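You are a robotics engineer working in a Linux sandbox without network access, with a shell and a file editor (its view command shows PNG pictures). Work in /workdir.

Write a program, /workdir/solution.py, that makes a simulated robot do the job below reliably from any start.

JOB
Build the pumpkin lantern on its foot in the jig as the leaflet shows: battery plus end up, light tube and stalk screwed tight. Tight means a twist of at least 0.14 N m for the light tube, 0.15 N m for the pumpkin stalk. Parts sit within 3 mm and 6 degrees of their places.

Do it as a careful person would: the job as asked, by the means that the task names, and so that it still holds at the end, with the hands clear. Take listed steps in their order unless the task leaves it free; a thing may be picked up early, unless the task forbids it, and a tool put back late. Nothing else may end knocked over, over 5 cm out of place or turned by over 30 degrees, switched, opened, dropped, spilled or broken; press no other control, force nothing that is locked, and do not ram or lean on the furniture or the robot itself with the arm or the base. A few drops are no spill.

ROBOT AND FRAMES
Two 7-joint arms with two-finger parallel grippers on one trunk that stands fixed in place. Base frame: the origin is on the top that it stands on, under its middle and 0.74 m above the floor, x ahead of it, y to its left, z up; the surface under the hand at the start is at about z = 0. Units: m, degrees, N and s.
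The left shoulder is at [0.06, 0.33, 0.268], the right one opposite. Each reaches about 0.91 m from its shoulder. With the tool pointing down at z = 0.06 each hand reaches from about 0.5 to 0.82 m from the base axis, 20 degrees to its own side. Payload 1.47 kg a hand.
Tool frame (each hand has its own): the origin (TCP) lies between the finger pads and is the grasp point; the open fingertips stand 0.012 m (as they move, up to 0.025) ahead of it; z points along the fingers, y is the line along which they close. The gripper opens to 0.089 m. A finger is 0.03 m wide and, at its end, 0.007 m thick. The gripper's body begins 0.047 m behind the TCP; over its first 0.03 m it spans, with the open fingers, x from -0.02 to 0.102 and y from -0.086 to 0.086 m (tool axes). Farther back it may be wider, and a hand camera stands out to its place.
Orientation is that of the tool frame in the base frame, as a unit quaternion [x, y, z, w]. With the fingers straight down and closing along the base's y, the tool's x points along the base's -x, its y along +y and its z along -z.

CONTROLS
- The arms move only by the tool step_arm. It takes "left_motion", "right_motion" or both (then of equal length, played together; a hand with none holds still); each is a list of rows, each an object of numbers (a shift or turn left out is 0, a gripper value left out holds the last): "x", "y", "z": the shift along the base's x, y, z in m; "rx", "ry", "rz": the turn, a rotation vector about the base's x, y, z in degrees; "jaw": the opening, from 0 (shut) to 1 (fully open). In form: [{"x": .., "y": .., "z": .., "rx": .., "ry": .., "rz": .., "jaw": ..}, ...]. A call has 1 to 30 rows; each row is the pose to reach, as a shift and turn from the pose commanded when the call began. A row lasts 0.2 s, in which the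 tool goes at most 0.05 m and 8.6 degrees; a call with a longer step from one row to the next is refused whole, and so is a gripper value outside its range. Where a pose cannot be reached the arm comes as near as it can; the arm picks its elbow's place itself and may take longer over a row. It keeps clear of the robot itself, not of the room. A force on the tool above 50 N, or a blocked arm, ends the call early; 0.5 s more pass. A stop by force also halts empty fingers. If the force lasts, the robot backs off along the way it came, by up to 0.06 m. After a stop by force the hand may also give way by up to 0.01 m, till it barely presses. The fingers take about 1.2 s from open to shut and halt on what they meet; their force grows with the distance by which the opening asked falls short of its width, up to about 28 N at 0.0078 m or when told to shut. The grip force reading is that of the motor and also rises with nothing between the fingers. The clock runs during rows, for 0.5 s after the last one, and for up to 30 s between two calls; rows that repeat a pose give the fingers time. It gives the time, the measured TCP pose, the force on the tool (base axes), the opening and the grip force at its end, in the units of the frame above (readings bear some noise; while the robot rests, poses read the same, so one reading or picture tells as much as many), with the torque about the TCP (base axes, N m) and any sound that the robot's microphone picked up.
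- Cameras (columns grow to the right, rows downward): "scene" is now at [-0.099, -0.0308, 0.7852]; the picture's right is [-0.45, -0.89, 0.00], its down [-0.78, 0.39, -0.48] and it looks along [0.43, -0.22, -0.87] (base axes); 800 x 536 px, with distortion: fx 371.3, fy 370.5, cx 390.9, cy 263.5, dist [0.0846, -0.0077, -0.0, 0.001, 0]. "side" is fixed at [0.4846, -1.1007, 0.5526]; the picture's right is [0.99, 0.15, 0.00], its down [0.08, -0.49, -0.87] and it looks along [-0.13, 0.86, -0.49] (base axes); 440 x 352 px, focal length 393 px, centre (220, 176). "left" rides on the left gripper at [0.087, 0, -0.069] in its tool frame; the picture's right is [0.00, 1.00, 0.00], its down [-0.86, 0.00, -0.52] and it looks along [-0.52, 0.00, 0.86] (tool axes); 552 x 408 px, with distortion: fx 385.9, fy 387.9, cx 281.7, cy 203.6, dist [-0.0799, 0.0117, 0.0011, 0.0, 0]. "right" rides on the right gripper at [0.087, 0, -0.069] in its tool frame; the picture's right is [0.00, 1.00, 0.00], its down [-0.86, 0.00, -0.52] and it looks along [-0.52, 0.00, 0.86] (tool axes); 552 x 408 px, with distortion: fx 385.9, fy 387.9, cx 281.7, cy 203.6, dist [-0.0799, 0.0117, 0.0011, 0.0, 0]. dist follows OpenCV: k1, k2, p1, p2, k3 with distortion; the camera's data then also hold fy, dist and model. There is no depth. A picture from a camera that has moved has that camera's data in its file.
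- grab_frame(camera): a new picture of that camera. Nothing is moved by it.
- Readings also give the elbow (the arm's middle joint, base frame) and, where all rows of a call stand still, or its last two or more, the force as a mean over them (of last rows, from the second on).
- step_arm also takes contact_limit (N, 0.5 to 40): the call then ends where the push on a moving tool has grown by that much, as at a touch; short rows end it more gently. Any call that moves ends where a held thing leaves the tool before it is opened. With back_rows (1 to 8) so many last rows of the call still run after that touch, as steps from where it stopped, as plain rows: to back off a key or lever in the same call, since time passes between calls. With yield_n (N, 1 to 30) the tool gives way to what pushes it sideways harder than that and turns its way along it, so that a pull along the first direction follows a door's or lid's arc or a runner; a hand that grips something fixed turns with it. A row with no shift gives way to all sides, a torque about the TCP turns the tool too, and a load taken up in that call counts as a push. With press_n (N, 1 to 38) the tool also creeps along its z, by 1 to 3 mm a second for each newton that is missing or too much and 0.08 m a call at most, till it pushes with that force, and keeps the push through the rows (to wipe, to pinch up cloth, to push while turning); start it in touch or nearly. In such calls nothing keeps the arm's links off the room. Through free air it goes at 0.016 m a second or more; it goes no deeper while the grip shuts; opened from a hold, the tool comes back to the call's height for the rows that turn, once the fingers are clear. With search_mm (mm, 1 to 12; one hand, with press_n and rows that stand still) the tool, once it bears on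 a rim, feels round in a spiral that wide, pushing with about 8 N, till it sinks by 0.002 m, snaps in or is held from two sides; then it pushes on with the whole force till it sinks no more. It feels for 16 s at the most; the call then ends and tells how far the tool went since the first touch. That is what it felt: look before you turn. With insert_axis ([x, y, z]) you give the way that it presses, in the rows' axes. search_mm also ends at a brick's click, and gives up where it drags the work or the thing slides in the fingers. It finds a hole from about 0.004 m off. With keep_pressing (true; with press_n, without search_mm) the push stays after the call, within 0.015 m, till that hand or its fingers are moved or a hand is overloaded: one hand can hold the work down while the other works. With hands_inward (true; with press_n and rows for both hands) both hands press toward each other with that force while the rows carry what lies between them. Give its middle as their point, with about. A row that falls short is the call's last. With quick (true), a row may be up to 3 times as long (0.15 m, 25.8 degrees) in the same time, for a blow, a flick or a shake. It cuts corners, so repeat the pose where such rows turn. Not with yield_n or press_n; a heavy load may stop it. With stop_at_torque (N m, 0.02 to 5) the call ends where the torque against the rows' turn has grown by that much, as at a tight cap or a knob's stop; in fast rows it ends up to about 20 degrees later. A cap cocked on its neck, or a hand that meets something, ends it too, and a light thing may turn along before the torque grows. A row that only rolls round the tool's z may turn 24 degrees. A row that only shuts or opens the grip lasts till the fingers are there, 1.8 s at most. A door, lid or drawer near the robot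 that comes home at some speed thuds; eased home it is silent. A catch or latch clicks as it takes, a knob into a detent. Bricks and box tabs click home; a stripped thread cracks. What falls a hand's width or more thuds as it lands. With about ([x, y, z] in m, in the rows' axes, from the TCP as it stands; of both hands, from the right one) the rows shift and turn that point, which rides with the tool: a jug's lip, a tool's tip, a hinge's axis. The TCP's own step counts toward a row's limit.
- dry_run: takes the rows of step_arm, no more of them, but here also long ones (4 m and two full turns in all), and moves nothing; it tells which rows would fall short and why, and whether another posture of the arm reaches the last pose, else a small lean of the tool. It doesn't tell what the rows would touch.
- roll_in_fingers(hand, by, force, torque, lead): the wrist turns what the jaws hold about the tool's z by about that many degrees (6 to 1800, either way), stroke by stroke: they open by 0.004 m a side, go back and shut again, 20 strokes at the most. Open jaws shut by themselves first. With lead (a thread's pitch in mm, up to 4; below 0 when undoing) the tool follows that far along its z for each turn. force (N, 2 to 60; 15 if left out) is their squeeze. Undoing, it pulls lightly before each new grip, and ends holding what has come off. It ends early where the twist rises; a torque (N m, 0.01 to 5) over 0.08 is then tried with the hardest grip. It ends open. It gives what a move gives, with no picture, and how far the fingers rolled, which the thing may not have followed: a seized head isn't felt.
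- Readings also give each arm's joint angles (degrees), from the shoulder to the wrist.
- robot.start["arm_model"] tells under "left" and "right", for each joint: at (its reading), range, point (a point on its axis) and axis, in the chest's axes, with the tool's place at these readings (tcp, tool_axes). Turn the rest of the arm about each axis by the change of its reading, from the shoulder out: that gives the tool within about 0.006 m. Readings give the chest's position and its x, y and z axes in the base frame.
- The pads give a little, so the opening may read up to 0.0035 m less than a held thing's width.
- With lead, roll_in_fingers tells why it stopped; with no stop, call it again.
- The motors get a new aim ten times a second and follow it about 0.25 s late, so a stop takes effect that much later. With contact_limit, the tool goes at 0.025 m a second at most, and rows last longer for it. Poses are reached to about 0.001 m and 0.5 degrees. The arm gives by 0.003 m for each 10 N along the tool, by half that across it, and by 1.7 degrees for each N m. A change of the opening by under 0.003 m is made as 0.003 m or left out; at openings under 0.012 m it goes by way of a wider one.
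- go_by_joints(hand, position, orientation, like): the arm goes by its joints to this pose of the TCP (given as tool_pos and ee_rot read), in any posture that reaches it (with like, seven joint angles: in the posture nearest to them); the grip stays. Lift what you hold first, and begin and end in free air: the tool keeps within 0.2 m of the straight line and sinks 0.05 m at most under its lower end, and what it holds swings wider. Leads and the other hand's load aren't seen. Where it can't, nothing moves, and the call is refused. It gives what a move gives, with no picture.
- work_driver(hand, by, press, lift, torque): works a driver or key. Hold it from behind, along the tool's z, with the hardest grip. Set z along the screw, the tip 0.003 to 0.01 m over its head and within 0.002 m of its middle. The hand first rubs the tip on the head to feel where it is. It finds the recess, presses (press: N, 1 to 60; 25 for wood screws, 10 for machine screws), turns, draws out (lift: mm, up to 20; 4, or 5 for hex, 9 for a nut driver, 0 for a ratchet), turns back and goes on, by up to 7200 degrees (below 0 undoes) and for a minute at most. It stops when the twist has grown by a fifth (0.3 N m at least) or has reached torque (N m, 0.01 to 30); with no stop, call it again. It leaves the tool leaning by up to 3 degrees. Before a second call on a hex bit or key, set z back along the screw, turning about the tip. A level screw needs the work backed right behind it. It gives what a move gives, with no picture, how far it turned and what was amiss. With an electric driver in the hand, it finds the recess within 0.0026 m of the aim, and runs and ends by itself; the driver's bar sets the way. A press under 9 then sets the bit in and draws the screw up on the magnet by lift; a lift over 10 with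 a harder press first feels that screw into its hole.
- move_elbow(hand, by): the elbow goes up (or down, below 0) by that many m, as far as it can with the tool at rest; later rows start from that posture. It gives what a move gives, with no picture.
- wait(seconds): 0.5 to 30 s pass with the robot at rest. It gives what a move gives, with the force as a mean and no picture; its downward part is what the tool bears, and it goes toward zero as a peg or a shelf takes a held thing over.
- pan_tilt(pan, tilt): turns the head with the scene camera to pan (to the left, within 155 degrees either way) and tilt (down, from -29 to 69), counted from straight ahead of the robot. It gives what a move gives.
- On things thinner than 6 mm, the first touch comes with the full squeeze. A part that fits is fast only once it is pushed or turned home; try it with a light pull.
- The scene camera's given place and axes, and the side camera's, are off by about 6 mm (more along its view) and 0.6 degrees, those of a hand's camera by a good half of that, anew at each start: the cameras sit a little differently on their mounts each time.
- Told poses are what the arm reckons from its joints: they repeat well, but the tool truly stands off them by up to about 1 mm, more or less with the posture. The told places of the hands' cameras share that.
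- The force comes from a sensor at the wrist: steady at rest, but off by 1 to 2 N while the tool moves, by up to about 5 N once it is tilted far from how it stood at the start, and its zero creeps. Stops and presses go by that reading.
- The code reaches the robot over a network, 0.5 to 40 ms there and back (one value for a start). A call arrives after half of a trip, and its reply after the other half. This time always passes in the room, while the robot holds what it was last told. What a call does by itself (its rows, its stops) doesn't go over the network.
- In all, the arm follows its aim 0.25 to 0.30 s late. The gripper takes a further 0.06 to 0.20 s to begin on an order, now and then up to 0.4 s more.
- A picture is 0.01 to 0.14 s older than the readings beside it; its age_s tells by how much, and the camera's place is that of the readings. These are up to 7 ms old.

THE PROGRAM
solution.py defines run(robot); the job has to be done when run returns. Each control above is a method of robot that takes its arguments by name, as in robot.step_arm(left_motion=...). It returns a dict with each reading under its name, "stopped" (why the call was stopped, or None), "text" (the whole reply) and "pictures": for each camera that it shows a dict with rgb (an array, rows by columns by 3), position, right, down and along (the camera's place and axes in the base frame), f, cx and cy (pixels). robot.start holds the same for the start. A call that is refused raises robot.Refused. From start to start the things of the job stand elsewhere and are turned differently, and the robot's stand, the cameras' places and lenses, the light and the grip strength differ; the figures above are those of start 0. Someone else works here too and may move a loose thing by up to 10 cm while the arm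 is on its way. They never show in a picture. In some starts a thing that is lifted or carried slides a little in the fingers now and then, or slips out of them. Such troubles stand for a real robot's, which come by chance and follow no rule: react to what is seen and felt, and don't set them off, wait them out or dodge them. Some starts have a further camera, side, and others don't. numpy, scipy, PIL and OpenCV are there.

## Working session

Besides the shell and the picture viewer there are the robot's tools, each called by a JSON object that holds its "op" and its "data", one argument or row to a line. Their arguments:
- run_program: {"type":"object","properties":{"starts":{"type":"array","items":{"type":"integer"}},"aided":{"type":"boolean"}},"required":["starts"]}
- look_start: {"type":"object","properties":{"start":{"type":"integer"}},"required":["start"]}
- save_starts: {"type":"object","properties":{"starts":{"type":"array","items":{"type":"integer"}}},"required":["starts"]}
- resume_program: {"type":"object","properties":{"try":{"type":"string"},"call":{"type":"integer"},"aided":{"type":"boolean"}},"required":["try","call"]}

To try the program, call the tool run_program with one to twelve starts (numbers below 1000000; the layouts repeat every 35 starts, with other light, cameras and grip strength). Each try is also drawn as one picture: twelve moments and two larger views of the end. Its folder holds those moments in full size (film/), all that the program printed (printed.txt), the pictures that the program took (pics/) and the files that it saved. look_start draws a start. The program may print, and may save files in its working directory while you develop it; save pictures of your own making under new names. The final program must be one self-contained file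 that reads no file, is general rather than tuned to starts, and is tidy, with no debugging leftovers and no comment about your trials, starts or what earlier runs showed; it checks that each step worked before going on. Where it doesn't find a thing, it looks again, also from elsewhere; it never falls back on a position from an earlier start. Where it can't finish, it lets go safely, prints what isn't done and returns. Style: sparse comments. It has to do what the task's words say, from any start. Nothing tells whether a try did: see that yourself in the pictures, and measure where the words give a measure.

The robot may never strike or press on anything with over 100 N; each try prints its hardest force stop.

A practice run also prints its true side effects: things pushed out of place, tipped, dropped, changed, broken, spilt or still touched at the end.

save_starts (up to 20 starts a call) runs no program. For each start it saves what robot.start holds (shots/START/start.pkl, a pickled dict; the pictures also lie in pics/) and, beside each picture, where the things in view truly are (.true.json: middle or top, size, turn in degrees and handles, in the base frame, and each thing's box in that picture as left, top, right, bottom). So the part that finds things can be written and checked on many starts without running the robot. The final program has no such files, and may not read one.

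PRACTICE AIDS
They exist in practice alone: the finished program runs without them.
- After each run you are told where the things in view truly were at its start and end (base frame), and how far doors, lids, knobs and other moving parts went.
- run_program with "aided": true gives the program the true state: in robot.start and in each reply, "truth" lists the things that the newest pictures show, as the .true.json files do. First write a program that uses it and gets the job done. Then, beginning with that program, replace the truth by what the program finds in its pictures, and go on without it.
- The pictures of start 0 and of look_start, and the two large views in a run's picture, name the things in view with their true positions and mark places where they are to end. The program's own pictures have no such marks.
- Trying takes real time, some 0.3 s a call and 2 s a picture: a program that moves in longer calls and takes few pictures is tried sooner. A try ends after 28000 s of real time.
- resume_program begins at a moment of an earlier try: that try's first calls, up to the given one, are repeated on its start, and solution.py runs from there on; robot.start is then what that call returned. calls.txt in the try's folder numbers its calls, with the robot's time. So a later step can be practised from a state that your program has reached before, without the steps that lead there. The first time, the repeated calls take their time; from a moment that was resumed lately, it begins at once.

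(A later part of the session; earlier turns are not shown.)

```bash
cd /workdir/dev; cat d_see.py e_parts.py
```

```text
from c_fit import *
#<<<


# ---------------------------------------------------------------- colours

def pixel_grid(pic, step):
    return np.stack(np.meshgrid(*[np.arange(step // 2, n, step) for n in pic.size]), -1).reshape(-1, 2)


def table_tone(pic):
    """The colour of the bare top in this picture, or None if too little of it shows."""
    grid = pixel_grid(pic, 8)
    c = cv2.blur(pic.rgb, (5, 5))[grid[:, 1], grid[:, 0]] + 1.0
    x, y, _ = pic.on_plane(grid, 0).T
    grey = ((x > 0) & (x < 0.8) & (abs(y) < 0.6) & (c.min(1) > 0.72 * c.max(1)) & (c[:, 1] > 50) & (c.max(1) < 215)
            & (pic.hidden[grid[:, 1], grid[:, 0]] == 0))
    return np.median(c[grey] / c[grey, 1:2], 0) * np.median(c[grey, 1]) if grey.sum() > 150 else None


def closed(mask, size):
    return cv2.morphologyEx(mask.astype(np.uint8), cv2.MORPH_CLOSE, cv2.getStructuringElement(cv2.MORPH_ELLIPSE, (size, size)))


def colour(pic, name):
    """The mask of one colour class, after balancing white on the top."""
    if "hsv" not in pic.cache:
        smooth = (cv2.GaussianBlur(pic.rgb.astype(np.float32), (0, 0), 0.8) + 1) / pic.tone.astype(np.float32)
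        pic.cache["hsv"] = cv2.split(cv2.cvtColor(smooth, cv2.COLOR_RGB2HSV))
    if name not in pic.cache:
        h, s, v = pic.cache["hsv"]
        rules = {
            "orange": lambda: (h > 6) & (h < 29) & ((s > 0.64) & (v > 0.5) | (s > 0.45) & (v > 1.25)),
            "brown": lambda: (h > 12) & (h < 30.5) & (s > np.where(v < 0.45, 0.19, 0.3)) & (s < 0.68) & (v < 1.15),
            "wood": lambda: (h > 30.5) & (h < 44) & (s > 0.27) & (s < 0.62) & (v > 0.75),
            "lime": lambda: (h > 68) & (h < 99) & (s > 0.38),
            "green": lambda: (h > 99) & (h < 140) & (s > 0.22),
            "cream": lambda: (s < 0.25) & (v > 1.36) | (v > 0.48) & (s > 0.065) & (s < 0.33) & (h > 22) & (h < 65),
            "blue": lambda: closed((h > 205) & (h < 255) & (s > 0.2) & (v > 0.22), 9),
            "gold": lambda: closed((h > 26) & (h < 52) & (s > 0.3), 7),
            "black": lambda: (s < 0.3) & (v < 0.68)}
        pic.cache[name] = rules[name]().astype(np.float32)
    return pic.cache[name]


def light(pic):
    """The picture in linear light, where a blurred edge stays in its place."""
    if "light" not in pic.cache:
        pic.cache["light"] = (((pic.rgb + 1.0) / pic.tone) ** 2.2).astype(np.float32)
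    return pic.cache["light"]


def hull_mask(pic, points):
    local = apply(inv(pic.pose), points)
    ahead = local[:, 2] > 0.35 * np.linalg.norm(local, axis=1)
    mask = np.zeros(pic.size[::-1], np.uint8)
    if ahead.sum() > 2:
        cv2.fillConvexPoly(mask, cv2.convexHull(np.round(pic.lens(local[ahead])).astype(np.int32)), 1)
    return mask


def grown(mask, size):
    return cv2.dilate(mask, np.ones((size, size), np.uint8))


def block(pic, points, mask=None):
    """Enters the hull of these points, or a mask of them, in the picture's depth."""
    where = grown(hull_mask(pic, points) if mask is None else mask, 7) > 0
    pic.depth[where] = np.minimum(pic.depth[where], np.linalg.norm(points - pic.pose[:3, 3], axis=1).min())


def block_boxes(pic, T, boxes):
    eye = apply(inv(T), pic.pose[:3, 3])
    for lo, hi in boxes:
        y, x = np.nonzero(hull_mask(pic, apply(T, box_points(lo, hi, 0.015)))[::2, ::2])
        if len(x):
            rays = pic.rays(np.column_stack([2 * x, 2 * y])) @ T[:3, :3] + 1e-9
            depth = np.full(pic.depth.shape, FAR, np.float32)
            depth[2 * y, 2 * x] = np.minimum((lo - eye) / rays, (hi - eye) / rays).max(1)
            pic.depth = np.minimum(pic.depth, cv2.erode(depth, np.ones((5, 5), np.uint8)))


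# ---------------------------------------------------------------- leaflet and foot

BOARD = np.array([[-0.21, -0.096, 0.002], [0.21, -0.096, 0.002], [0.21, 0.056, 0.264], [-0.21, 0.056, 0.264]])
FOOT_TOP, FOOT_FLAT, SLOT_RADIUS = 0.018, 0.046, 0.031
# Edges of a fully open finger as its own camera sees them, in the tool frame.
FINGER_EDGES = np.array([[[10, 44.5, 11.8], [-10, 44.5, 11.8]], [[-15.05, 44.5, 6], [-15.05, 44.5, -8]],
                         [[15.3, 51.66, 8.5], [15.3, 51.66, -2]], [[15.3, 46.8, 10.9], [15.3, 50, 10.9]]]) / 1000
MOUNT_PLAY = np.repeat([0.004, 0.006], 3)


def flat(x, y, yaw, z=0.0):
    return frame((x, y, z), turn(EZ, yaw))


def along_edges(corners, n):
    """Points along a closed polygon, and the direction of the edge at each."""
    step = np.roll(corners, -1, 0) - corners
    share = (np.arange(n)[:, None, None] + 0.5) / n
    return (corners + share * step).reshape(-1, 3), np.tile(unit(step), (n, 1))


def leaflet_points():
    share = np.linspace(0, 1, 24)[:, None, None]
    front = np.linspace(BOARD[0], BOARD[1], 32) + share * (BOARD[3] - BOARD[0])
    back = np.linspace(BOARD[3], BOARD[2], 16) + share[::2] * [0, 0.04, -0.264]
    return np.vstack([front.reshape(-1, 3), back.reshape(-1, 3), box_points([-0.21, -0.096, 0], [0.21, 0.096, 0], 0.02)])


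def find_leaflet(pic, near=None):
    """The pose of the leaflet, whose rim is brighter than what lies round it, and that contrast."""
    bright = np.log(cv2.GaussianBlur((pic.rgb / pic.tone).min(2).astype(np.float32), (0, 0), 1.2) + 0.05)
    bright[pic.hidden > 0] = np.nan
    bright = cv2.copyMakeBorder(bright[1:-1, 1:-1], 1, 1, 1, 1, cv2.BORDER_CONSTANT, value=np.nan)
    rim, along = along_edges(BOARD, 12)
    inward = np.cross(unit(np.cross(BOARD[1] - BOARD[0], BOARD[3] - BOARD[0])), along)
    best, span = (np.array([0.55, 0, -90.0]), [0.36, 0.52, 66]) if near is None else (near, [0.12, 0.12, 18])
    for step, spin in ((0.02, 6), (0.006, 2), (0.002, 0.5)):
        xy = np.stack(np.meshgrid(*[c + np.arange(-s, s + 1e-6, step) for c, s in zip(best[:2], span)], [0]), -1)
        xy, found = xy.reshape(-1, 1, 3), []
        for yaw in best[2] + np.arange(-span[2], span[2] + 1e-6, spin):
            a, b = (sample(bright, pic.project(xy + (rim + s * (0.7 * step + 0.003) * inward) @ turn(EZ, yaw).T))
                    for s in (1, -1))
            score = np.nansum(np.clip(a - np.maximum(b, 0.05), -0.1, 0.25), 1) / len(rim)
            found.append((score.max(), *xy[score.argmax(), 0, :2], yaw))
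        contrast, *best = max(found)
        span = [1.5 * step, 1.5 * step, 1.5 * spin]
    return np.array(best), contrast


def top_view(pic, image, centre, reach, step, z):
    ticks = np.arange(-reach, reach + step / 2, step)
    points = np.stack(np.meshgrid(centre[0] + ticks, centre[1] + ticks, [z]), -1)[:, :, 0]
    px = pic.project(points)
    return sample(image * (pic.hidden == 0), px) * pic.inside(px), points


def find_foot(pic, centre, reach):
    """A first pose of the foot, a dark disc within six wooden blocks, and how well it matches."""
    step = 0.002
    dark, points = top_view(pic, colour(pic, "black"), centre, reach + 0.07, step, 0.016)
    wood = top_view(pic, colour(pic, "wood"), centre, reach + 0.07, step, 0.016)[0]
    x, y = np.meshgrid(*[np.arange(-35, 36) * step] * 2)
    disc = (np.hypot(x, y) < 0.044).astype(np.float32)
    dark = cv2.filter2D(dark, -1, disc / disc.sum())
    found = []
    for yaw in np.arange(0, 60, 3.0):
        a = np.radians(wrap(np.degrees(np.arctan2(y, x)) - yaw, 60))
        blocks = ((abs(np.hypot(x, y) * np.cos(a) - 0.054) < 0.007) & (abs(np.hypot(x, y) * np.sin(a)) < 0.015))
        score = dark * cv2.filter2D(wood, -1, (blocks / blocks.sum()).astype(np.float32))
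        found.append((score.max(), *points.reshape(-1, 3)[score.argmax(), :2], yaw))
    score, *best = max(found)
    return flat(*best), score


def foot_edges(pic, T):
    """Points on the foot's rim and slots, with normals that point from light to dark."""
    corners = np.array([heading(30 + 60 * k) for k in range(6)]) * FOOT_FLAT / np.cos(np.pi / 6) + FOOT_TOP * EZ
    points, along = along_edges(corners, 14)
    inward = np.cross(EZ, along)
    sheer = (inward * unit(apply(inv(T), pic.pose[:3, 3]) - points)).sum(1) > -0.01
    parts = [(points[sheer], along[sheer])]
    slot = np.array([[1, -1, 0], [1, 1, 0], [-1, 1, 0], [-1, -1, 0]]) * [0.0043, 0.0063, 0] + [SLOT_RADIUS, 0, FOOT_TOP]
    parts += [along_edges(slot @ turn(EZ, 60 * k).T, 3) for k in range(6)]
    points, along = (np.vstack(p) for p in zip(*parts))
    px, normal = edge_normals(pic, T, points, along)
    normal *= np.sign(((pic.project(apply(T, points + 1e-3 * np.cross(EZ, along))) - px) * normal).sum(1))[:, None]
    keep = pic.inside(px, 6) & (sample(pic.hidden, px) == 0)
    return points[keep], px[keep], normal[keep]


def fit_fingers(pics):
    """A first correction of the camera's mount, and the fingers' outline as (points, normals, pixels)."""
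    pic, image = pics[0], np.max([light(p)[..., 1] for p in pics], 0)
    a, b = np.vstack([FINGER_EDGES, FINGER_EDGES * [1, -1, 1]]).transpose(1, 0, 2)
    points, along = np.linspace(a, b, 40).reshape(-1, 3), np.tile(b - a, (40, 1))
    px, normal = edge_normals(pic, pic.tool, points, along)
    middle = np.sign(points[:, 1:2]) * [0, 0.047, 0] + [0.003, 0, -0.003]
    normal *= np.sign(((pic.project(apply(pic.tool, middle)) - px) * normal).sum(1))[:, None]
    local, ticks = apply(inv(pic.told) @ pic.tool, points), np.arange(-0.012, 0.012, 0.0007)
    bright, found = np.log(cv2.GaussianBlur(image, (0, 0), 1) + 0.03), []
    for z in np.arange(-0.018, 0.019, 0.002):
        shifts = np.stack(np.meshgrid(ticks, ticks, [z]), -1).reshape(-1, 1, 3)
        px = pic.lens(local[::3] - shifts)
        score = np.clip(sample(bright, px - 2 * normal[::3]) - sample(bright, px + 2 * normal[::3]), -0.3, 0.8).mean(1)
        found.append((score.max(), *shifts[score.argmax(), 0]))
    d = np.r_[max(found)[1:], 0, 0, 0]
    for reach in (4, 2, 1.5):
        px = pic.lens(apply(inv(twist(d)), local))
        at = px + find_edges(image ** 0.7, px, normal, reach)[0][:, None] * normal
        d = d + solve(lambda x: ((pic.lens(apply(inv(twist(d + x)), local)) - at) * normal).sum(1), MOUNT_PLAY, d, reach / 3)[0]
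    return twist(d), (points, normal, at)


def fit_foot(pics, T, calibrate=False):
    """Refines the foot's pose and, if asked, finds the correction of the camera's mount. Also gives the share that fits."""
    mount, fingers = fit_fingers(pics) if calibrate else (inv(pics[0].told) @ pics[0].pose, None)
    sigma = np.r_[0.02, 0.02, 2e-4, 1e-3, 1e-3, 0.1, MOUNT_PLAY * (1 if calibrate else 1e-5)]
    for reach in (12, 10, 8) * calibrate + (6, 4, 2.5, 1.5, 1.5):
        seen = []
        for pic in pics:
            pic.pose = pic.told @ mount
            points, px, normal = foot_edges(pic, T)
            if len(points):
                offset, strength = find_edges(light(pic)[..., 1] ** 0.7, px, normal, reach)
                seen.append((pic, *[v[strength > 0.012] for v in (points, normal, px + offset[:, None] * normal)]))
        count = sum(len(s[1]) for s in seen)
        if count < 20:
            return T, mount, 0.0

        def residuals(x):
            marks = [(T @ twist(x[:6]), *s) for s in seen] + ([(pics[0].tool, pics[0], *fingers)] if calibrate else [])
            return np.concatenate([((pic.lens(apply(inv(pic.pose @ twist(x[6:])) @ pose, points)) - at) * normal).sum(1)
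                                   for pose, pic, points, normal, at in marks])

        lean = rotvec(turn(EZ, -bearing(T[:3, 0])) @ T[:3, :3])
        drift = np.r_[mount[:3, 3], rotvec(mount[:3, :3])] * calibrate
        x, left = solve(residuals, sigma, np.r_[0, 0, T[2, 3], lean[:2], 0, drift], max(0.35, reach / 3))
        T, mount = T @ twist(x[:6]), mount @ twist(x[6:])
    if calibrate: log("fingers", np.median(abs(left[count:])), np.mean(abs(left[count:]) < 0.8))  # DBG
    return T, mount, np.mean(abs(left[:count]) < 0.8)
from d_see import *
#<<<


# ---------------------------------------------------------------- the parts

def lathe(profile, n=24, flutes=0.0):
    a = np.linspace(0, 2 * np.pi, n, endpoint=False)
    ring = np.column_stack([np.cos(a), np.sin(a), 0 * a]) * (1 + flutes * np.cos(7 * a))[:, None]
    return np.array([r * ring + z * EZ for z, r in profile]) / 1000


def lobe_lofts():
    """The origin lies midway between the tabs, z runs along them and x points to the belly."""
    table = np.array([[0, 25.6, 8.2, 9.4, 30.0], [0.35, 23.2, 8.5, 8.8, 28.0], [0.62, 18.5, 7.6, 8.7, 23.9],
                      [0.84, 11.6, 7.6, 6.5, 18.8], [1, 1.1, 4.7, 6.4, 11.6]])
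    table = np.vstack([table[:0:-1] * [-1, 1, 1, 1, 1], table])
    u = np.linspace(-1, 1, 19)
    u = (u + np.sin(u * np.pi / 2)) / 2
    middle, outer, inner, half = CubicSpline(table[:, 0], table[:, 1:])(u).T[..., None]
    a = np.linspace(0, 2 * np.pi, 20, endpoint=False)
    x = middle + np.where(np.cos(a) > 0, outer, inner) * np.cos(a)
    body = np.stack([x, half * np.sin(a), 42.6 * u[:, None] + 0 * x], -1)
    tab = np.array([[[i * (4.0 - cut), j * (6.0 - cut), z] for i, j in ((1, -1), (1, 1), (-1, 1), (-1, -1))]
                    for z, cut in ((42.6, 0), (53.8, 0), (56, 1.5))])
    return [body / 1000, tab / 1000, tab[::-1] * [1, 1, -1] / 1000]


def leaf_lofts():
    side = np.array([[10, 3.1], [12.5, 8], [16.2, 12.3], [22.5, 15.8], [28.7, 16.2], [35, 13.8], [43.3, 8.1], [51.7, 0.2]])
    rim = np.vstack([side * [1, -1], side[::-1]])
    return [lathe([(0, 11), (8, 11)]), np.array([np.column_stack([rim, np.full(len(rim), z)]) for z in (0, 2)]) / 1000]


class Kind:
    """Shape and colours of a part. Paint lists (up to this z, colour); downs are its ways of resting."""

    def __init__(self, name, lofts, paint, mark, tint, downs, symmetry, count=1, least=0.45):
        self.name, self.shape, self.paint, self.symmetry, self.count = name, Shape(lofts), paint, symmetry, count
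        self.mark, self.tint, self.least = mark, np.array(tint, np.float32), least
        self.points, self.normals = self.shape.surface(0.004)
        self.hull = self.points[spread(self.points, 0.013)]
        self.centre = self.points.mean(0)
        self.radius = np.linalg.norm(self.points - self.centre, axis=1).max()
        self.probes = spread(self.points, self.radius / 7)
        self.rests = []
        for down in downs:
            R = axes(-np.array(down, float), EY).T
            self.rests.append(frame(-(R @ self.centre) * [1, 1, 0] - (self.shape.vertices @ R[2]).min() * EZ, R))

    def outline(self, pic, T):
        """The outer contour and the near side of the line between two colours."""
        points, normal = self.shape.outline(pic, T)
        if len(self.paint) > 1:
            z = next(top for top, name in self.paint if name)
            out = np.array([heading(a) for a in range(0, 360, 10)])
            out = out[out @ unit(apply(inv(T), pic.pose[:3, 3]) - z * EZ) > 0.25]
            ring = out * self.shape.vertices[0, 0] + z * EZ
            if len(ring):
                px, across = edge_normals(pic, T, ring, np.cross(EZ, out))
                across *= np.sign(((pic.project(apply(T, ring + 1e-3 * EZ)) - px) * across).sum(1))[:, None]
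                points, normal = np.vstack([points, ring[pic.inside(px, 4)]]), np.vstack([normal, across[pic.inside(px, 4)]])
        return points, normal

    def colours(self, points):
        """For each colour, which of these points have it."""
        band = np.searchsorted([top for top, _ in self.paint], points[:, 2])
        return [(name, band == k) for k, (_, name) in enumerate(self.paint) if name]


BATTERY = Kind("battery", [lathe([(0, 7), (33.5, 7), (48.8, 7), (48.9, 2.7), (50.5, 2.7)])],
               [(0.0005, None), (0.0335, "blue"), (0.0475, "gold"), (1, None)], ("blue", 0.002), (0.7, 0, -0.7), [-EZ, EX, EZ], 0, least=0.35)
TUBE = Kind("light tube", [lathe([(0, 16.5), (16, 16.5), (16.1, 16), (97.5, 16), (99.5, 14), (99.6, 3.9), (133, 3.9)])],
            [(0.016, "black"), (0.1, "cream"), (1, None)], ("cream", 0.008), (0, 0, 0), [EX, -EZ], 0)
LOBE = Kind("lobe", lobe_lofts(), [(1, "orange")], ("orange", 0.008), (1, -1.3, 0), [(1, 0, 0.19), (-0.6, 0.8, 0), -EX], 360, 6)
CROWN = Kind("crown", [lathe([(0, 43.6), (8, 43.6), (14.4, 38.6), (14.5, 13), (24.4, 13)], 40)],
             [(1, "green")], ("green", 0.012), (-0.6, 1.2, -0.6), [-EZ, EZ, (0.36, 0, 1)], 0)
LEAF = Kind("leaf", leaf_lofts(), [(1, "lime")], ("lime", 0.005), (0, 1, -1.3), [-EZ, (0.147, 0, 1)], 360)
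STALK = Kind("stalk", [lathe([(0, 13.5), (3, 13.5), (8, 12.2), (16, 11.25), (24, 11), (32, 11.4)], 28, 0.065)],
             [(1, "brown")], ("brown", 0.006), (1, 0, -1), [-EZ, (1, 0, 0.07), EZ], 360 / 7, least=0.6)
KINDS = (LOBE, CROWN, LEAF, TUBE, STALK, BATTERY)
SOCKET = Shape([lathe([(18, 10), (32, 10)])])


class Thing:
    """A part at a pose, which is in the tool frame while a hand holds it."""

    def __init__(self, kind, pose, quality=0.0):
        self.kind, self.pose, self.quality = kind, pose, quality
        self.shown, self.placed, self.grasp, self.misses, self.pushed, self.berth = 0.0, False, None, 0, [], 0.003

    def centre(self):
        return apply(self.pose, self.kind.centre)


def soft(pic, name):
    if ("soft", name) not in pic.cache:
        pic.cache["soft", name] = cv2.GaussianBlur(colour(pic, name), (0, 0), 1.0)
    return pic.cache["soft", name]


def unexplained(pic, kind):
    """The mask of this kind's colour, without the robot, the leaflet and the assembled parts of that kind."""
    return colour(pic, kind.mark[0]) * (pic.fixed | pic.parts.get(kind.name, 0) == 0)


def contrast(pic, kind):
    """The picture with one more channel in which this kind stands out."""
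    if kind not in pic.cache:
        f = light(pic)
        pic.cache[kind] = np.dstack([f ** 0.6, 3 * (f @ kind.tint) / (f.sum(2) + 0.25)])
    return pic.cache[kind]


def cover_depth(pic, kind):
    """The picture's depth together with look-alikes, and the racks and lobes behind which a smaller part may lie."""
    if ("cover", kind) not in pic.cache:
        depth = np.where(pic.parts.get(kind.name, 0), np.float32(0), pic.depth)
        for name, height in [("orange", 0.04)] * (kind is not LOBE) + [("wood", 0.02)] * (kind not in (LOBE, BATTERY)):
            y, x = np.nonzero(cv2.morphologyEx(colour(pic, name), cv2.MORPH_OPEN, np.ones((7, 7), np.uint8)))
            if len(x):
                far = np.linalg.norm(pic.on_plane(np.column_stack([x, y]), height) - pic.pose[:3, 3], axis=1)
                depth[y, x] = np.minimum(depth[y, x], far)
        pic.cache["cover", kind] = depth
    return pic.cache["cover", kind]


def agreement(kind, pics, poses):
    """For many poses: the share of the near side that is in view, the share of that in the right colour, and its area."""
    poses = np.asarray(poses)
    points, normals = kind.points[kind.probes], kind.normals[kind.probes]
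    right, seen, near, area = np.zeros((4, len(poses)))
    for pic in pics:
        T = (inv(pic.pose) @ poses).transpose(0, 2, 1)
        local = points @ T[:, :3, :3] + T[:, 3:, :3]
        px = pic.lens(local)
        facing = np.maximum(-((normals @ T[:, :3, :3]) * unit(local)).sum(2), 0)
        clear = pic.inside(px) & (sample(cover_depth(pic, kind), px) > np.linalg.norm(local, axis=2)) & (local[..., 2] > 0.02)
        area += (facing * clear).mean(1) / len(pics)
        for name, which in kind.colours(points):
            weight = np.minimum(3 * facing[:, which], 1) / np.sqrt(which.sum())
            right += (weight * clear[:, which] * sample(soft(pic, name), px[:, which])).sum(1)
            seen += (weight * clear[:, which]).sum(1)
            near += weight.sum(1)
    return seen / (near + 1e-6), right / (seen + 1e-6), area


def likeness(kind, pics, poses):
    seen, right, _ = agreement(kind, pics, poses)
    return seen * right + 0.6 * (1 - seen)


def support(kind, pics, poses):
    """Unlike the likeness, this grows with the area that a pose explains."""
    _, right, area = agreement(kind, pics, poses)
    return 3 * area * (2 * right - 1)


def moved(T, about, d):
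    """The pose after a small motion d that is given in the frame about."""
    return about @ twist(d) @ inv(about) @ T


def shaken(kind, pics, T, about, sigma, rng, rounds=4, judge=likeness):
    """The pose near T whose colours agree best, by a narrowing random search."""
    mean, sigma = np.zeros(6), np.asarray(sigma, float)
    width = sigma
    for _ in range(rounds):
        d = mean + rng.normal(size=(250, 6)) * width
        steps = np.tile(np.eye(4), (len(d), 1, 1))
        steps[:, :3, :3], steps[:, :3, 3] = Rotation.from_rotvec(d[:, 3:]).as_matrix(), d[:, :3]
        score = judge(kind, pics, about @ steps @ inv(about) @ T) - 0.003 * ((d / sigma) ** 2).sum(1)
        best = d[np.argsort(-score)[:20]]
        mean, width = best.mean(0), best.std(0) + 0.05 * sigma
    return moved(T, about, mean)


def fit(kind, pics, T, about, sigma, reaches=(8, 5, 3, 2, 1.5)):
    """Lays the outline on the pictures' edges; sigma is the freedom in the frame about. Gives a Thing.

    The pose is that of the first picture's hand; the other hand may see it a little shifted."""
    total, start, sigma = np.zeros(9), T, np.r_[sigma, [0.001] * 3]

    def poses(d):
        pose = moved(start, about, d[:6])
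        return {pic: pose if pic.hand == pics[0].hand else shifted(pose, d[6:]) for pic in pics}

    for reach in reaches:
        seen, count = [], 0
        for pic, T in poses(total).items():
            points, normal = kind.outline(pic, T)
            if not len(points):
                continue
            px = pic.project(apply(T, points))
            clear = sample(cover_depth(pic, kind), px + normal) > np.linalg.norm(apply(T, points) - pic.pose[:3, 3], axis=1) + 0.002
            offset, strength = find_edges(contrast(pic, kind), px, normal, reach)
            good = strength > 0.04
            for name, which in kind.colours(points):
                if len(kind.paint) == 1:
                    rough, fall = find_edges(soft(pic, name), px[which], normal[which], reach + 1.5)
                    good[which] &= fall > 0.15
                    offset[which] = rough if reach > 3 else offset[which]
            count += clear.sum()
            seen.append((pic, *[v[good & clear] for v in (points, normal, px + offset[:, None] * normal)]))
        if sum(len(s[1]) for s in seen) < 8:
            return Thing(kind, start)

        def residuals(x):
            pose = poses(total + x)
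            return np.concatenate([((pic.project(apply(pose[pic], points)) - at) * normal).sum(1) for pic, points, normal, at in seen])

        x, left = solve(residuals, sigma, total, max(0.4, reach / 3))
        total = total + x
    T = moved(start, about, total[:6])
    shown, right, _ = agreement(kind, pics, [T])
    thing = Thing(kind, T, np.exp(-(left / 1.2) ** 2).sum() / count * min(1, right[0] / 0.8))
    thing.shown = shown[0]
    return thing


def freedom(kind, T, views):
    """How far a part at rest may differ from the pose T, in the base's axes."""
    askew = min(abs(angle(T[:3, 2], EZ) - angle(rest[:3, 2], EZ)) for rest in kind.rests) > 3
    spin = 0.3 if kind.symmetry or askew or abs(T[2, 2]) < 0.9 else 1e-4
    lean = (0.12 if views > 1 else 0.03) if kind is LOBE or askew else 0.01 if abs(T[2, 2]) < 0.9 else 0.002
    return np.array([0.01, 0.01, 0.008 if views > 1 else 0.002, lean, lean, spin])


def refit(kind, pics, T):
    thing = fit(kind, pics, T, frame(apply(T, kind.centre)), freedom(kind, T, len(pics)))
    sunk = -apply(thing.pose, kind.shape.vertices)[:, 2].min()
    thing.pose = shifted(thing.pose, np.clip(sunk, 0, 0.002) * EZ)
    return thing


def locate(kind, pics, pixel, rng, credit, aloft):
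    """The pose that best explains the patch at this pixel of the first picture: a resting one, or one aloft if allowed."""
    ticks = np.linspace(-0.45, 0.45, 5) * kind.radius
    shifts = np.stack(np.meshgrid(ticks, ticks, [0]), -1).reshape(-1, 3)
    guesses = []
    for order, rest in enumerate(kind.rests):
        period = kind.symmetry if abs(rest[2, 2]) > 0.99 else 360
        for lift in (0, 0.018) if len(pics) > 1 or kind is LOBE else (0,):
            spot = pics[0].on_plane([pixel], apply(rest, kind.centre)[2] + lift)[0]
            poses = np.array([[flat(*spot[:2], yaw, lift) @ rest] * len(shifts) for yaw in np.arange(0, period + 0.1, 15)])
            poses[..., :3, 3] += shifts
            poses = poses.reshape(-1, 4, 4)
            weight = 3 if len(pics) == 1 else 1
            odds = 0.04 * order * weight + 3 * lift * (weight - 1)
            score = likeness(kind, pics, poses) - odds / 3 - lift
            best = poses[score.argmax()]
            guesses.append((score.max(), odds, best))
            long = 0 if kind is LEAF else 2
            opposed = poses[:, :3, long] @ best[:3, long] < -0.7
            if opposed.any():
                guesses.append((score[opposed].max(), odds, poses[opposed][score[opposed].argmax()]))
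    guesses.sort(key=lambda g: -g[0])
    found = [(-1, Thing(kind, guesses[0][2]))]
    for score, odds, T in guesses[:6]:
        best = max(f[0] for f in found)
        if score > max(0.5, guesses[0][0] - (0.15 if best > 0.7 else 0.3)) and best < 0.88:
            about, sigma = frame(apply(T, kind.centre)), freedom(kind, T, len(pics))
            T = shaken(kind, pics, T, about, np.minimum(sigma, [kind.radius / 8] * 3 + [0.12] * 3), rng, 3)
            thing = refit(kind, pics, T)
            found.append((credit(thing) - odds, thing))
    if aloft and len(pics) > 1 and max(f[0] for f in found) < 0.62:
        thing = locate_aloft(kind, pics, pixel, rng)
        if thing.quality > 0.5:
            found.append((credit(thing) - 0.08, thing))
    return max(found, key=lambda f: f[0])[1]


def locate_aloft(kind, pics, pixel, rng):
    """The same at any height and in any attitude, from two pictures."""
    def size(pic):
        return kind.radius * pic.focal[0] / np.linalg.norm(spot + 0.04 * EZ - pic.pose[:3, 3])

    spot = pics[0].on_plane([pixel], 0)[0]
    patch = np.argwhere(unexplained(pics[0], kind))[:, ::-1]
    for _ in range(3):
        pixel = np.vstack([pixel, patch[np.linalg.norm(patch - pixel, axis=1) < size(pics[0])]]).mean(0)
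    ray = np.vstack([pics[0].on_plane([pixel], z) for z in np.arange(0.005, 0.18, 0.003)])
    blurred, px = cv2.GaussianBlur(unexplained(pics[1], kind), (0, 0), 0.3 * size(pics[1])), pics[1].project(ray)
    match = sample(blurred, px) * pics[1].inside(px)
    if match.max() < 0.1:
        return Thing(kind, frame(spot))
    painted = kind.points[dict(kind.colours(kind.points))[kind.mark[0]]].mean(0)
    poses = np.array([frame(ray[match.argmax()] - R @ painted, R) for R in Rotation.random(1500, rng).as_matrix()])
    score, sigma, found = support(kind, pics, poses), np.repeat([kind.radius / 6, 0.25], 3), []
    for _ in range(6):
        T = poses[score.argmax()]
        score[(poses[:, :3, 2] @ T[:3, 2] > 0.85) & ((poses[:, :3, 0] @ T[:3, 0] > 0.8) | (kind.symmetry < 360))] = -9
        T = shaken(kind, pics, T, frame(apply(T, kind.centre)), sigma, rng, 5, support)
        found.append(fit(kind, pics, T, frame(apply(T, kind.centre)), sigma))
    return max(found, key=lambda t: t.quality + 0.1 * t.shown)
```

```bash
cd /workdir/dev; sed -n 268,308p h_hands.py; ls ../runs | tail -20
```

```text
    def nearest_grasp(self, thing, grasp, planned):
        """The grasp on the part as it is seen now, with the part's frame turned so that it is nearest to the plan."""
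        wanted = planned @ inv(grasp.pose)
        if thing.kind is LOBE:
            turns = [np.eye(4), frame(R=turn(EX, 180))]
        elif thing.kind is LEAF:
            turns = [np.eye(4)]
        else:
            turns = [flat(0, 0, bearing(thing.pose[:3, :3].T @ wanted[:3, 0]))]
        same = min((thing.pose @ T for T in turns), key=lambda T: gap(T, wanted)[1])
        if thing.kind is not STALK:
            thing.pose = same
        return same @ grasp.pose

    def measure(self, pics, holder):
        """The part that the holder has, as the pictures show it. It may have slid and swung between the pads."""
        thing, tool = self.held[holder], self.tool(holder)
        kind, pads = thing.kind, backed(tool, 0.008 - finger_reach(thing.grasp.width))
        for pic in pics:
            self.screen(pic, thing)
        sigma = np.array([0.004, 0.0012, 0.004, 0.02, 0.12, 0.15 if kind in (LEAF, STALK) else 0.03])
        sigma += 0 if pics[0].hand == holder else np.repeat([0.001, 0.01], 3)
        seen = fit(kind, pics, tool @ thing.pose, pads, sigma)
        if seen.quality < 0.75:
            guess = tool @ thing.pose
            if not thing.grasp.final:
                sigma[3] = 0.12
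                seen = max(seen, fit(kind, pics, guess, pads, sigma), key=lambda t: t.quality)
            if len(pics) > 1:
                slides = np.stack(np.meshgrid(np.linspace(-0.012, 0.012, 7), 0, np.linspace(-0.012, 0.02, 9), 0,
                                              np.radians(np.arange(-84, 85, 6)), 0), -1).reshape(-1, 6)
                poses = np.array([moved(guess, pads, d) for d in slides])
                guess = poses[np.argmax(likeness(kind, pics, poses) - 0.002 * np.linalg.norm(slides / sigma, axis=1))]
            guess = shaken(kind, pics, guess, pads, sigma * [0.5, 0.5, 0.5, 0.5, 0.5, 1], self.rng)
            other = fit(kind, pics, guess, pads, sigma)
            seen = other if other.quality > seen.quality + 0.03 else seen
        d = inv(pads) @ seen.pose @ inv(tool @ thing.pose) @ pads  # DBG
        LOG.append(("held", self.state["t"], kind, [bare(p) for p in pics], seen.pose, pads, tool @ thing.pose, sigma))  # DBG
        log("held", kind.name, holder, [p.hand[0] for p in pics], f"q{seen.quality:.2f} s{seen.shown:.2f}", d[:3, 3] * 1000, np.degrees(rotvec(d[:3, :3])), self.versus(seen))  # DBG
        return seen
037_start21
037_start22
037_start23
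037_start33
038_start15
038_start17
038_start18
038_start19
038_start21
038_start22
038_start23
038_start33
039_start17
039_start25
039_start27
039_start28
039_start29
039_start30
039_start31
039_start32
```

```bash
cd /workdir; for r in 039_start29 039_start27 039_start17; do echo == $r; awk '/=== add leaf/{f=1} f' runs/$r/log.txt | cut -c1-220 | grep -v "forces\|] grip" | awk '/tighten/{printf "%s ", $3; t=1; next} {if(t){print ""; t=0}; print}' ; done
```

```text
== 039_start29
[700] === add leaf 3
[714] pick leaf right q0.88 d0.1 a0.2 tilt0 w0.022 True [ 0.15 -0.03  0.  ] [ 3.79 15.  ] | err [-0.88  1.48  0.08] tilt 0/0
[727] held leaf right ['r'] q0.74 s0.78 [-0.36 -0.91  0.69] [-0.33  0.59  0.93] | err [-0.18  1.07 -0.94] tilt 1/0
[732] down right [-0.49 -0.28 -0.95] F [0.1 0.  0.6] M [-0.02  0.03  0.01] 0.0216 True []
[737] align q0.54 s1.00 off -0.3 [-0.08  0.65 -0.67] [('crown', 154.0), (' leaf', -132.0), (' tube', 164.0), ('stalk', -9.0), (' foot', -136.0)] -137.1
[740] yaws [(' leaf', -132.0), (' tube', 164.0), (' foot', -136.0)] -137.1
[740] review [('crown', 0.95), ('lobe', 1.0), ('lobe', 1.0), ('lobe', 0.96), ('lobe', 0.88), ('lobe', 0.82), ('lobe', 0.95), ('battery', 1.0), ('leaf', 0.92)]
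[740] === add stalk 2
[750] pick stalk right q0.85 d0.3 a0.0 tilt0 w0.023 True [ 0.41 -0.17  0.01] [13.76 15.  ] | err [0.96 0.25 0.  ] tilt 0/0
[760] held stalk right ['r'] q0.48 s0.87 [ 0.24 -1.21  0.56] [-0.04  1.01  1.12] | err [ 0.41  1.28 -1.24] tilt 1/0
[770] held stalk right ['r', 'l'] q0.71 s0.56 [ 0.76 -1.17  0.16] [ 0.09 -0.23  0.99] | err [ 0.92  1.65 -0.26] tilt 1/0
[774] down right [0.71 0.59 6.59] F [0.1 0.  0.3] M [0.03 0.   0.02] 0.0235 True []
[835] roll right [  0.97   0.32 180.84] F [ 0.1 -0.2 -0.5] M [0.04 0.03 0.  ] 0.0355 False ['fingers rolled: 970.0', 'strokes: 6']
[895] roll right [  1.59   0.83 180.54] F [ 0.3  0.  -0.3] M [0.   0.05 0.  ] 0.0355 False ['fingers rolled: 900.0', 'strokes: 6']
[930] stopped roll_in_fingers the twist at the wrist rose to the torque asked for
[930] roll right [  0.61   0.51 180.04] F [-0.1 -0.1 -0.2] M [ 0.03 -0.01  0.  ] 0.0343 True ['fingers rolled: 289.0', 'strokes: 4']
0.04 0.03 0.04 0.07 0.07 0.16 0.19 0.2 0.17 0.19 0.2 0.19 0.19 0.2 0.21 0.2 0.22 0.23 
[962] proud -1.0141602801983507 True
[967] align q0.92 s0.44 off 11.6 [ 0.58  0.6  -1.18] [('crown', 152.0), (' leaf', -141.0), (' tube', 163.0), ('stalk', 26.0), (' foot', -137.0)] -137.1
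[977] turned right [ 29.61   2.76 152.25] F [-1.2  0.8  0.6] M [0.1  0.11 0.01] 0.0319 False []
[984] align q0.00 s0.00 off -8.0 [0. 0. 0.] [('crown', 155.0), (' leaf', -138.0), (' tube', 166.0), ('stalk', 29.0), (' foot', -134.0)] -137.1
[987] align q0.86 s0.50 off 9.4 [ 1.28 -0.37 -0.8 ] [('crown', 155.0), (' leaf', -138.0), (' tube', 166.0), ('stalk', 29.0), (' foot', -134.0)] -137.1
[996] turned right [ 30.17   4.83 153.05] F [-1.2  1.   1. ] M [0.03 0.02 0.01] 0.0319 False []
[1003] align q0.86 s0.50 off 8.6 [ 1.11  0.03 -0.75] [('crown', 156.0), (' leaf', -137.0), (' tube', 166.0), ('stalk', 30.0), (' foot', -134.0)] -137.1
[1013] turned right [ 29.85   4.04 152.45] F [-1.7  1.3  1.9] M [0.06 0.02 0.02] 0.0319 False []
[1019] align q0.00 s0.00 off -8.0 [0. 0. 0.] [('crown', 156.0), (' leaf', -137.0), (' tube', 166.0), ('stalk', 30.0), (' foot', -133.0)] -137.1
[1023] align q0.92 s0.54 off 6.0 [ 0.98 -0.78 -1.61] [('crown', 156.0), (' leaf', -137.0), (' tube', 166.0), ('stalk', 30.0), (' foot', -133.0)] -137.1
[1032] turned right [ 31.31   4.59 152.55] F [-0.7  1.2  0.2] M [0.07 0.01 0.01] 0.0319 False []
[1039] align q0.89 s0.53 off 4.9 [ 0.39 -0.33 -1.16] [('crown', 157.0), (' leaf', -136.0), (' tube', 167.0), ('stalk', 30.0), (' foot', -133.0)] -137.1
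[1047] turned right [ 30.08   3.55 152.55] F [-1.6  0.9  0.2] M [0.08 0.03 0.02] 0.0319 False []
[1052] align q0.75 s0.53 off 4.3 [ 1.13  0.95 -1.11] [('crown', 157.0), (' leaf', -136.0), (' tube', 167.0), ('stalk', 30.0), (' foot', -133.0)] -137.1
[1059] turned right [ 29.11   2.81 152.15] F [-1.7  1.   0.5] M [0.1  0.05 0.02] 0.0319 False []
[1066] align q0.70 s0.52 off 1.5 [ 0.06  0.54 -1.56] [('crown', 157.0), (' leaf', -136.0), (' tube', 167.0), ('stalk', 31.0), (' foot', -133.0)] -137.1
[1075] turned right [ 30.17   2.92 152.05] F [-1.4  1.3  0.4] M [0.08 0.03 0.02] 0.0319 False []
[1077] TROUBLE add the leaf does not point the right way | align_leaf:2355 < add:2381
[1080] cpu 91.276676913 wall 2446.5371794700623 1039.1795930862427 MB 260
[1080] TROUBLE run None | 
== 039_start27
[666] === add leaf 2
[679] pick leaf right q0.82 d0.1 a0.4 tilt0 w0.022 True [ 0.21 -0.08  0.  ] [ 3.7 15. ] | err [-0.97 -0.46  0.01] tilt 0/0
[691] held leaf right ['r'] q0.95 s0.80 [ 0.01 -0.02  0.71] [-0.17 -1.    0.92] | err [-0.57 -1.7  -0.34] tilt 1/1
[695] down right [-0.54 -0.45 19.5 ] F [ 0.1 -0.1  0.6] M [ 0.04 -0.01  0.  ] 0.0204 True []
[700] stopped step_arm stopped in row 5 (right hand): it sank and bears again, or is held from two sides; the commanded pose is now the measured one
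[700] felt right [ 0.89  1.69 -1.2 ] F [-0.5 -0.3  1.8] M [0.   0.   0.01] 0.0204 True ['the right tool went since the first touch: [0.0005, -0.0027, -0.0204]']
[701] down right [ 0.25  1.64 -1.2 ] F [-0.4 -0.2  1.2] M [-0.01 -0.01  0.  ] 0.0204 True []
[708] align q0.62 s1.00 off -0.7 [ 1.37 -0.45 -0.76] [('crown', -105.0), (' leaf', -132.0), (' tube', -167.0), ('stalk', -47.0), (' foot', -137.0)] -137.1
[711] yaws [(' leaf', -132.0), (' tube', -167.0), (' foot', -137.0)] -137.1
[711] review [('crown', 0.96), ('battery', 1.0), ('lobe', 0.9), ('lobe', 0.95), ('lobe', 0.87), ('lobe', 0.91), ('lobe', 1.0), ('lobe', 1.0), ('leaf', 0.9)]
[711] === add stalk 1
[720] posture [  37.  -45.   13.  107.  -44.  118. -152.] [   1.  -54.   21.  110.  -28.  102. -170.]
[736] pick stalk left q0.88 d0.3 a0.0 tilt0 w0.023 True [0.32 0.06 0.01] [11.56 15.  ] | err [-0.37 -1.03  0.01] tilt 0/0
[746] held stalk left ['l'] q0.88 s0.93 [0.36 0.23 1.19] [-0.03 -0.13 -0.47] | err [-0.1  -0.71 -1.49] tilt 0/0
[750] down left [0.18 0.62 6.  ] F [ 0.4 -0.2  1.2] M [ 0.    0.09 -0.01] 0.0233 True []
[750] recentre (np.float64(0.0020721573669346695), np.float64(0.486284479599003))
[813] roll left [ -1.07   0.5  180.19] F [ 0.2 -0.1  0.7] M [0.   0.07 0.  ] 0.0348 False ['fingers rolled: 930.0', 'strokes: 6']
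[874] roll left [ -0.85   0.44 180.59] F [ 0.3 -0.2  0.2] M [0.   0.08 0.  ] 0.0348 False ['fingers rolled: 950.0', 'strokes: 6']
[909] stopped roll_in_fingers the twist at the wrist rose to the torque asked for
[909] roll left [ -0.32   1.31 180.19] F [ 0.2 -0.3  0.5] M [0.02 0.06 0.  ] 0.0343 True ['fingers rolled: 289.0', 'strokes: 4']
0.05 0.05 0.04 0.05 0.07 0.13 0.2 0.17 0.19 0.22 0.23 
[933] proud -0.6684687852751281 True
[938] align q0.95 s0.51 off 6.5 [ 0.91 -0.32 -1.54] [('crown', -107.0), (' leaf', -137.0), (' tube', -167.0), ('stalk', -65.0), (' foot', -137.0)] -137.3
[947] turned left [ 29.61   4.96 151.79] F [-1.3  1.5  1.8] M [0.   0.13 0.03] 0.0319 False []
[952] align q0.61 s0.50 off -0.8 [-0.8   0.6  -0.83] [('crown', -105.0), (' leaf', -134.0), (' tube', -165.0), ('stalk', -62.0), (' foot', -134.0)] -137.3
0.04 0.04 0.05 0.06 0.11 0.22 0.25 
[976] align q0.95 s0.51 off -0.3 [ 1.2  -0.19 -1.57] [('crown', -107.0), (' leaf', -137.0), (' tube', -167.0), ('stalk', -66.0), (' foot', -137.0)] -137.3
0.13 0.17 0.2 0.13 0.17 0.18 0.15 0.2 0.19 0.24 
[1003] align q0.94 s0.50 off 0.1 [ 0.8  -0.13 -1.19] [('crown', -108.0), (' leaf', -138.0), (' tube', -167.0), ('stalk', -68.0), (' foot', -137.0)] -137.3
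[1006] yaws [(' leaf', -138.0), (' tube', -167.0), (' foot', -137.0)] -137.3
[1006] review [('crown', 0.93), ('leaf', 0.87), ('battery', 1.0), ('lobe', 0.97), ('lobe', 0.95), ('lobe', 0.9), ('lobe', 0.96), ('lobe', 1.0), ('lobe', 1.0)]
[1009] cpu 84.24395266 wall 2466.848774909973 942.9436938762665 MB 290
[1009] TROUBLE run None | 
== 039_start17
[736] === add leaf 2
[746] pick leaf right q0.84 d0.7 a0.0 tilt0 w0.022 True [ 0.59 -0.45  0.  ] [ 5.19 15.  ] | err [1.07 0.79 1.51] tilt 0/0
[755] held leaf right ['r'] q0.67 s0.73 [-0.24 -0.4   1.63] [-0.07 -0.84 -2.6 ] | err [-0.11  0.46 -0.33] tilt 1/0
[760] down right [ 0.61  0.65 -0.81] F [-1.3  0.1  0.8] M [ 0.   -0.11 -0.03] 0.022 True []
[768] align q0.89 s1.00 off -0.4 [ 0.05  0.37 -1.06] [('crown', 0.0), (' leaf', -42.0), (' tube', 87.0), ('stalk', 51.0), (' foot', -47.0)] -47.0
[771] yaws [(' leaf', -42.0), (' tube', 87.0), (' foot', -47.0)] -47.0
[771] review [('lobe', 1.0), ('battery', 1.0), ('crown', 0.98), ('lobe', 0.96), ('lobe', 0.93), ('lobe', 1.0), ('lobe', 0.97), ('lobe', 0.93), ('leaf', 0.94)]
[771] === add stalk 1
[786] pick stalk right q0.84 d0.8 a0.0 tilt0 w0.023 True [ 0.43 -0.32  0.01] [11.44 15.  ] | err [1.47 0.96 0.  ] tilt 0/0
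[799] held stalk right ['r'] q0.53 s0.85 [-0.09 -1.27 -2.17] [ 0.38  0.33 -1.25] | err [ 1.23  1.7  -0.43] tilt 0/0
[806] held stalk right ['r', 'l'] q0.51 s0.53 [ 0.77  0.   -3.81] [ 0.01  0.77 -2.53] | err [1.13 0.11 1.21] tilt 1/0
[811] down right [ 0.76 -0.13  7.63] F [-1.3 -0.7  0.7] M [-0.01 -0.07 -0.01] 0.0227 True []
[811] recentre (np.float64(0.0035512099176468314), np.float64(0.9235980890319733))
[875] roll right [  0.75  -0.7  180.93] F [-0.4  0.1  0. ] M [ 0.   -0.07 -0.02] 0.0349 False ['fingers rolled: 1040.0', 'strokes: 7']
[934] roll right [  2.28   0.2  178.53] F [-0.5  0.   0. ] M [ 0.02 -0.09 -0.03] 0.0349 False ['fingers rolled: 900.0', 'strokes: 6']
[968] stopped roll_in_fingers the twist at the wrist rose to the torque asked for
[968] roll right [  0.89  -0.41 179.23] F [-0.6 -0.1 -0.3] M [ 0.03 -0.09  0.01] 0.0349 True ['fingers rolled: 240.0', 'strokes: 4']
0.019999999999999997 0.019999999999999997 0.03 0.03 0.01 0.13 0.25 
[987] proud -0.2334711773314957 True
[992] align q0.95 s0.50 off -0.1 [-1.03  0.5  -1.39] [('crown', 2.0), (' leaf', -40.0), (' tube', 86.0), ('stalk', 44.0), (' foot', -47.0)] -47.0
0.09 0.09 0.16 0.16 0.17 0.19 0.17 0.18 0.21 0.15 0.16 0.16 0.17 0.22 0.18 0.19 0.21 0.24 
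[1028] align q0.96 s0.51 off -5.0 [-0.98  0.72 -1.43] [('crown', 2.0), (' leaf', -42.0), (' tube', 86.0), ('stalk', 41.0), (' foot', -47.0)] -47.0
[1036] turned right [ 29.5    0.78 152.13] F [ 0.5  2.4 -0.2] M [ 0.07 -0.12 -0.01] 0.032 False []
[1041] align q0.96 s0.51 off -4.8 [-1.24  0.91 -1.02] [('crown', 1.0), (' leaf', -42.0), (' tube', 87.0), ('stalk', 41.0), (' foot', -47.0)] -47.0
[1049] turned right [ 28.86   0.97 151.93] F [0.1 2.2 0.1] M [ 0.1  -0.1  -0.01] 0.032 False []
[1054] align q0.96 s0.50 off -5.2 [-1.04  0.82 -1.33] [('crown', 1.0), (' leaf', -42.0), (' tube', 87.0), ('stalk', 41.0), (' foot', -47.0)] -47.0
[1062] turned right [ 28.88   0.26 151.63] F [-0.2  2.3 -0.3] M [ 0.08 -0.12 -0.01] 0.032 False []
[1067] align q0.90 s0.51 off -4.9 [-1.06  0.62 -0.89] [('crown', 1.0), (' leaf', -42.0), (' tube', 87.0), ('stalk', 41.0), (' foot', -47.0)] -47.0
[1075] turned right [ 29.43   0.71 151.13] F [ 0.2  2.4 -0.3] M [ 0.07 -0.12  0.  ] 0.032 False []
[1080] align q0.97 s0.51 off -4.3 [-1.06  0.74 -1.08] [('crown', 1.0), (' leaf', -42.0), (' tube', 87.0), ('stalk', 41.0), (' foot', -47.0)] -47.0
[1088] turned right [ 29.87   0.3  151.53] F [-0.2  2.3  0.1] M [ 0.09 -0.07 -0.01] 0.032 False []
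[1094] align q0.96 s0.51 off -4.9 [-0.92  0.31 -1.07] [('crown', 1.0), (' leaf', -43.0), (' tube', 87.0), ('stalk', 41.0), (' foot', -47.0)] -47.0
[1102] turned right [ 29.6    0.   151.83] F [ 0.1  2.5 -0.3] M [ 0.06 -0.09 -0.01] 0.032 False []
[1107] align q0.93 s0.50 off -4.5 [-1.04  0.4  -1.18] [('crown', 1.0), (' leaf', -43.0), (' tube', 87.0), ('stalk', 41.0), (' foot', -47.0)] -47.0
[1115] turned right [ 29.03   0.13 151.03] F [0.5 1.9 0.2] M [ 0.14 -0.12 -0.01] 0.032 False []
[1121] align q0.95 s0.51 off -3.8 [-0.98  0.84 -1.19] [('crown', 0.0), (' leaf', -43.0), (' tube', 87.0), ('stalk', 41.0), (' foot', -47.0)] -47.0
[1128] turned right [ 29.39  -0.21 151.23] F [ 0.5  2.2 -0.1] M [ 0.1  -0.09 -0.02] 0.032 False []
[1134] align q0.90 s0.53 off -4.5 [-0.45  0.29 -1.07] [('crown', 0.0), (' leaf', -43.0), (' tube', 87.0), ('stalk', 41.0), (' foot', -47.0)] -47.0
[1143] turned right [ 30.64   0.54 151.73] F [-0.9  2.5  0. ] M [ 0.03 -0.11  0.  ] 0.032 False []
[1146] TROUBLE add the leaf does not point the right way | align_leaf:2355 < add:2383
[1149] cpu 119.696933104 wall 2466.6756267547607 1087.8743090629578 MB 273
[1149] TROUBLE run None | 
```

```bash
cd /workdir; cat /tmp/r.py 2>/dev/null | head -30; ls runs/039_start29; grep -n " 73[5-9]\.\| 74[0-2]\." runs/039_start29/calls.txt | head -20; head -5 runs/039_start29/calls.txt; cat runs/039_start29/printed.txt | tail -12
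```

```text
def run(robot):
    job = resumed(robot,'033_start34/step_0137.pkl')
    for k in range(5):
        if job.attempt(job.add, BATTERY): break
        job.attempt(job.recover)
    snapshot(job, run, None)
calls.txt
end.pkl
film
film.png
log.txt
moves.txt
pics
printed.txt
snap_1077.pkl
solution.py
step_0000.pkl
step_0073.pkl
step_0112.pkl
step_0320.pkl
step_0380.pkl
step_0439.pkl
step_0495.pkl
step_0548.pkl
step_0606.pkl
step_0665.pkl
step_0700.pkl
step_0740.pkl
430:430 736.3 s go_by_joints
431:431 737.3 s wait
432:432 737.3 s grab_frame
433:433 739.2 s go_by_joints
434:434 740.2 s wait
435:435 740.2 s grab_frame
1 0.1 s grab_frame
2 2.9 s go_by_joints
3 4.2 s go_by_joints
4 5.2 s wait
5 5.2 s grab_frame
add: the leaf does not point the right way
The lantern is built.
```

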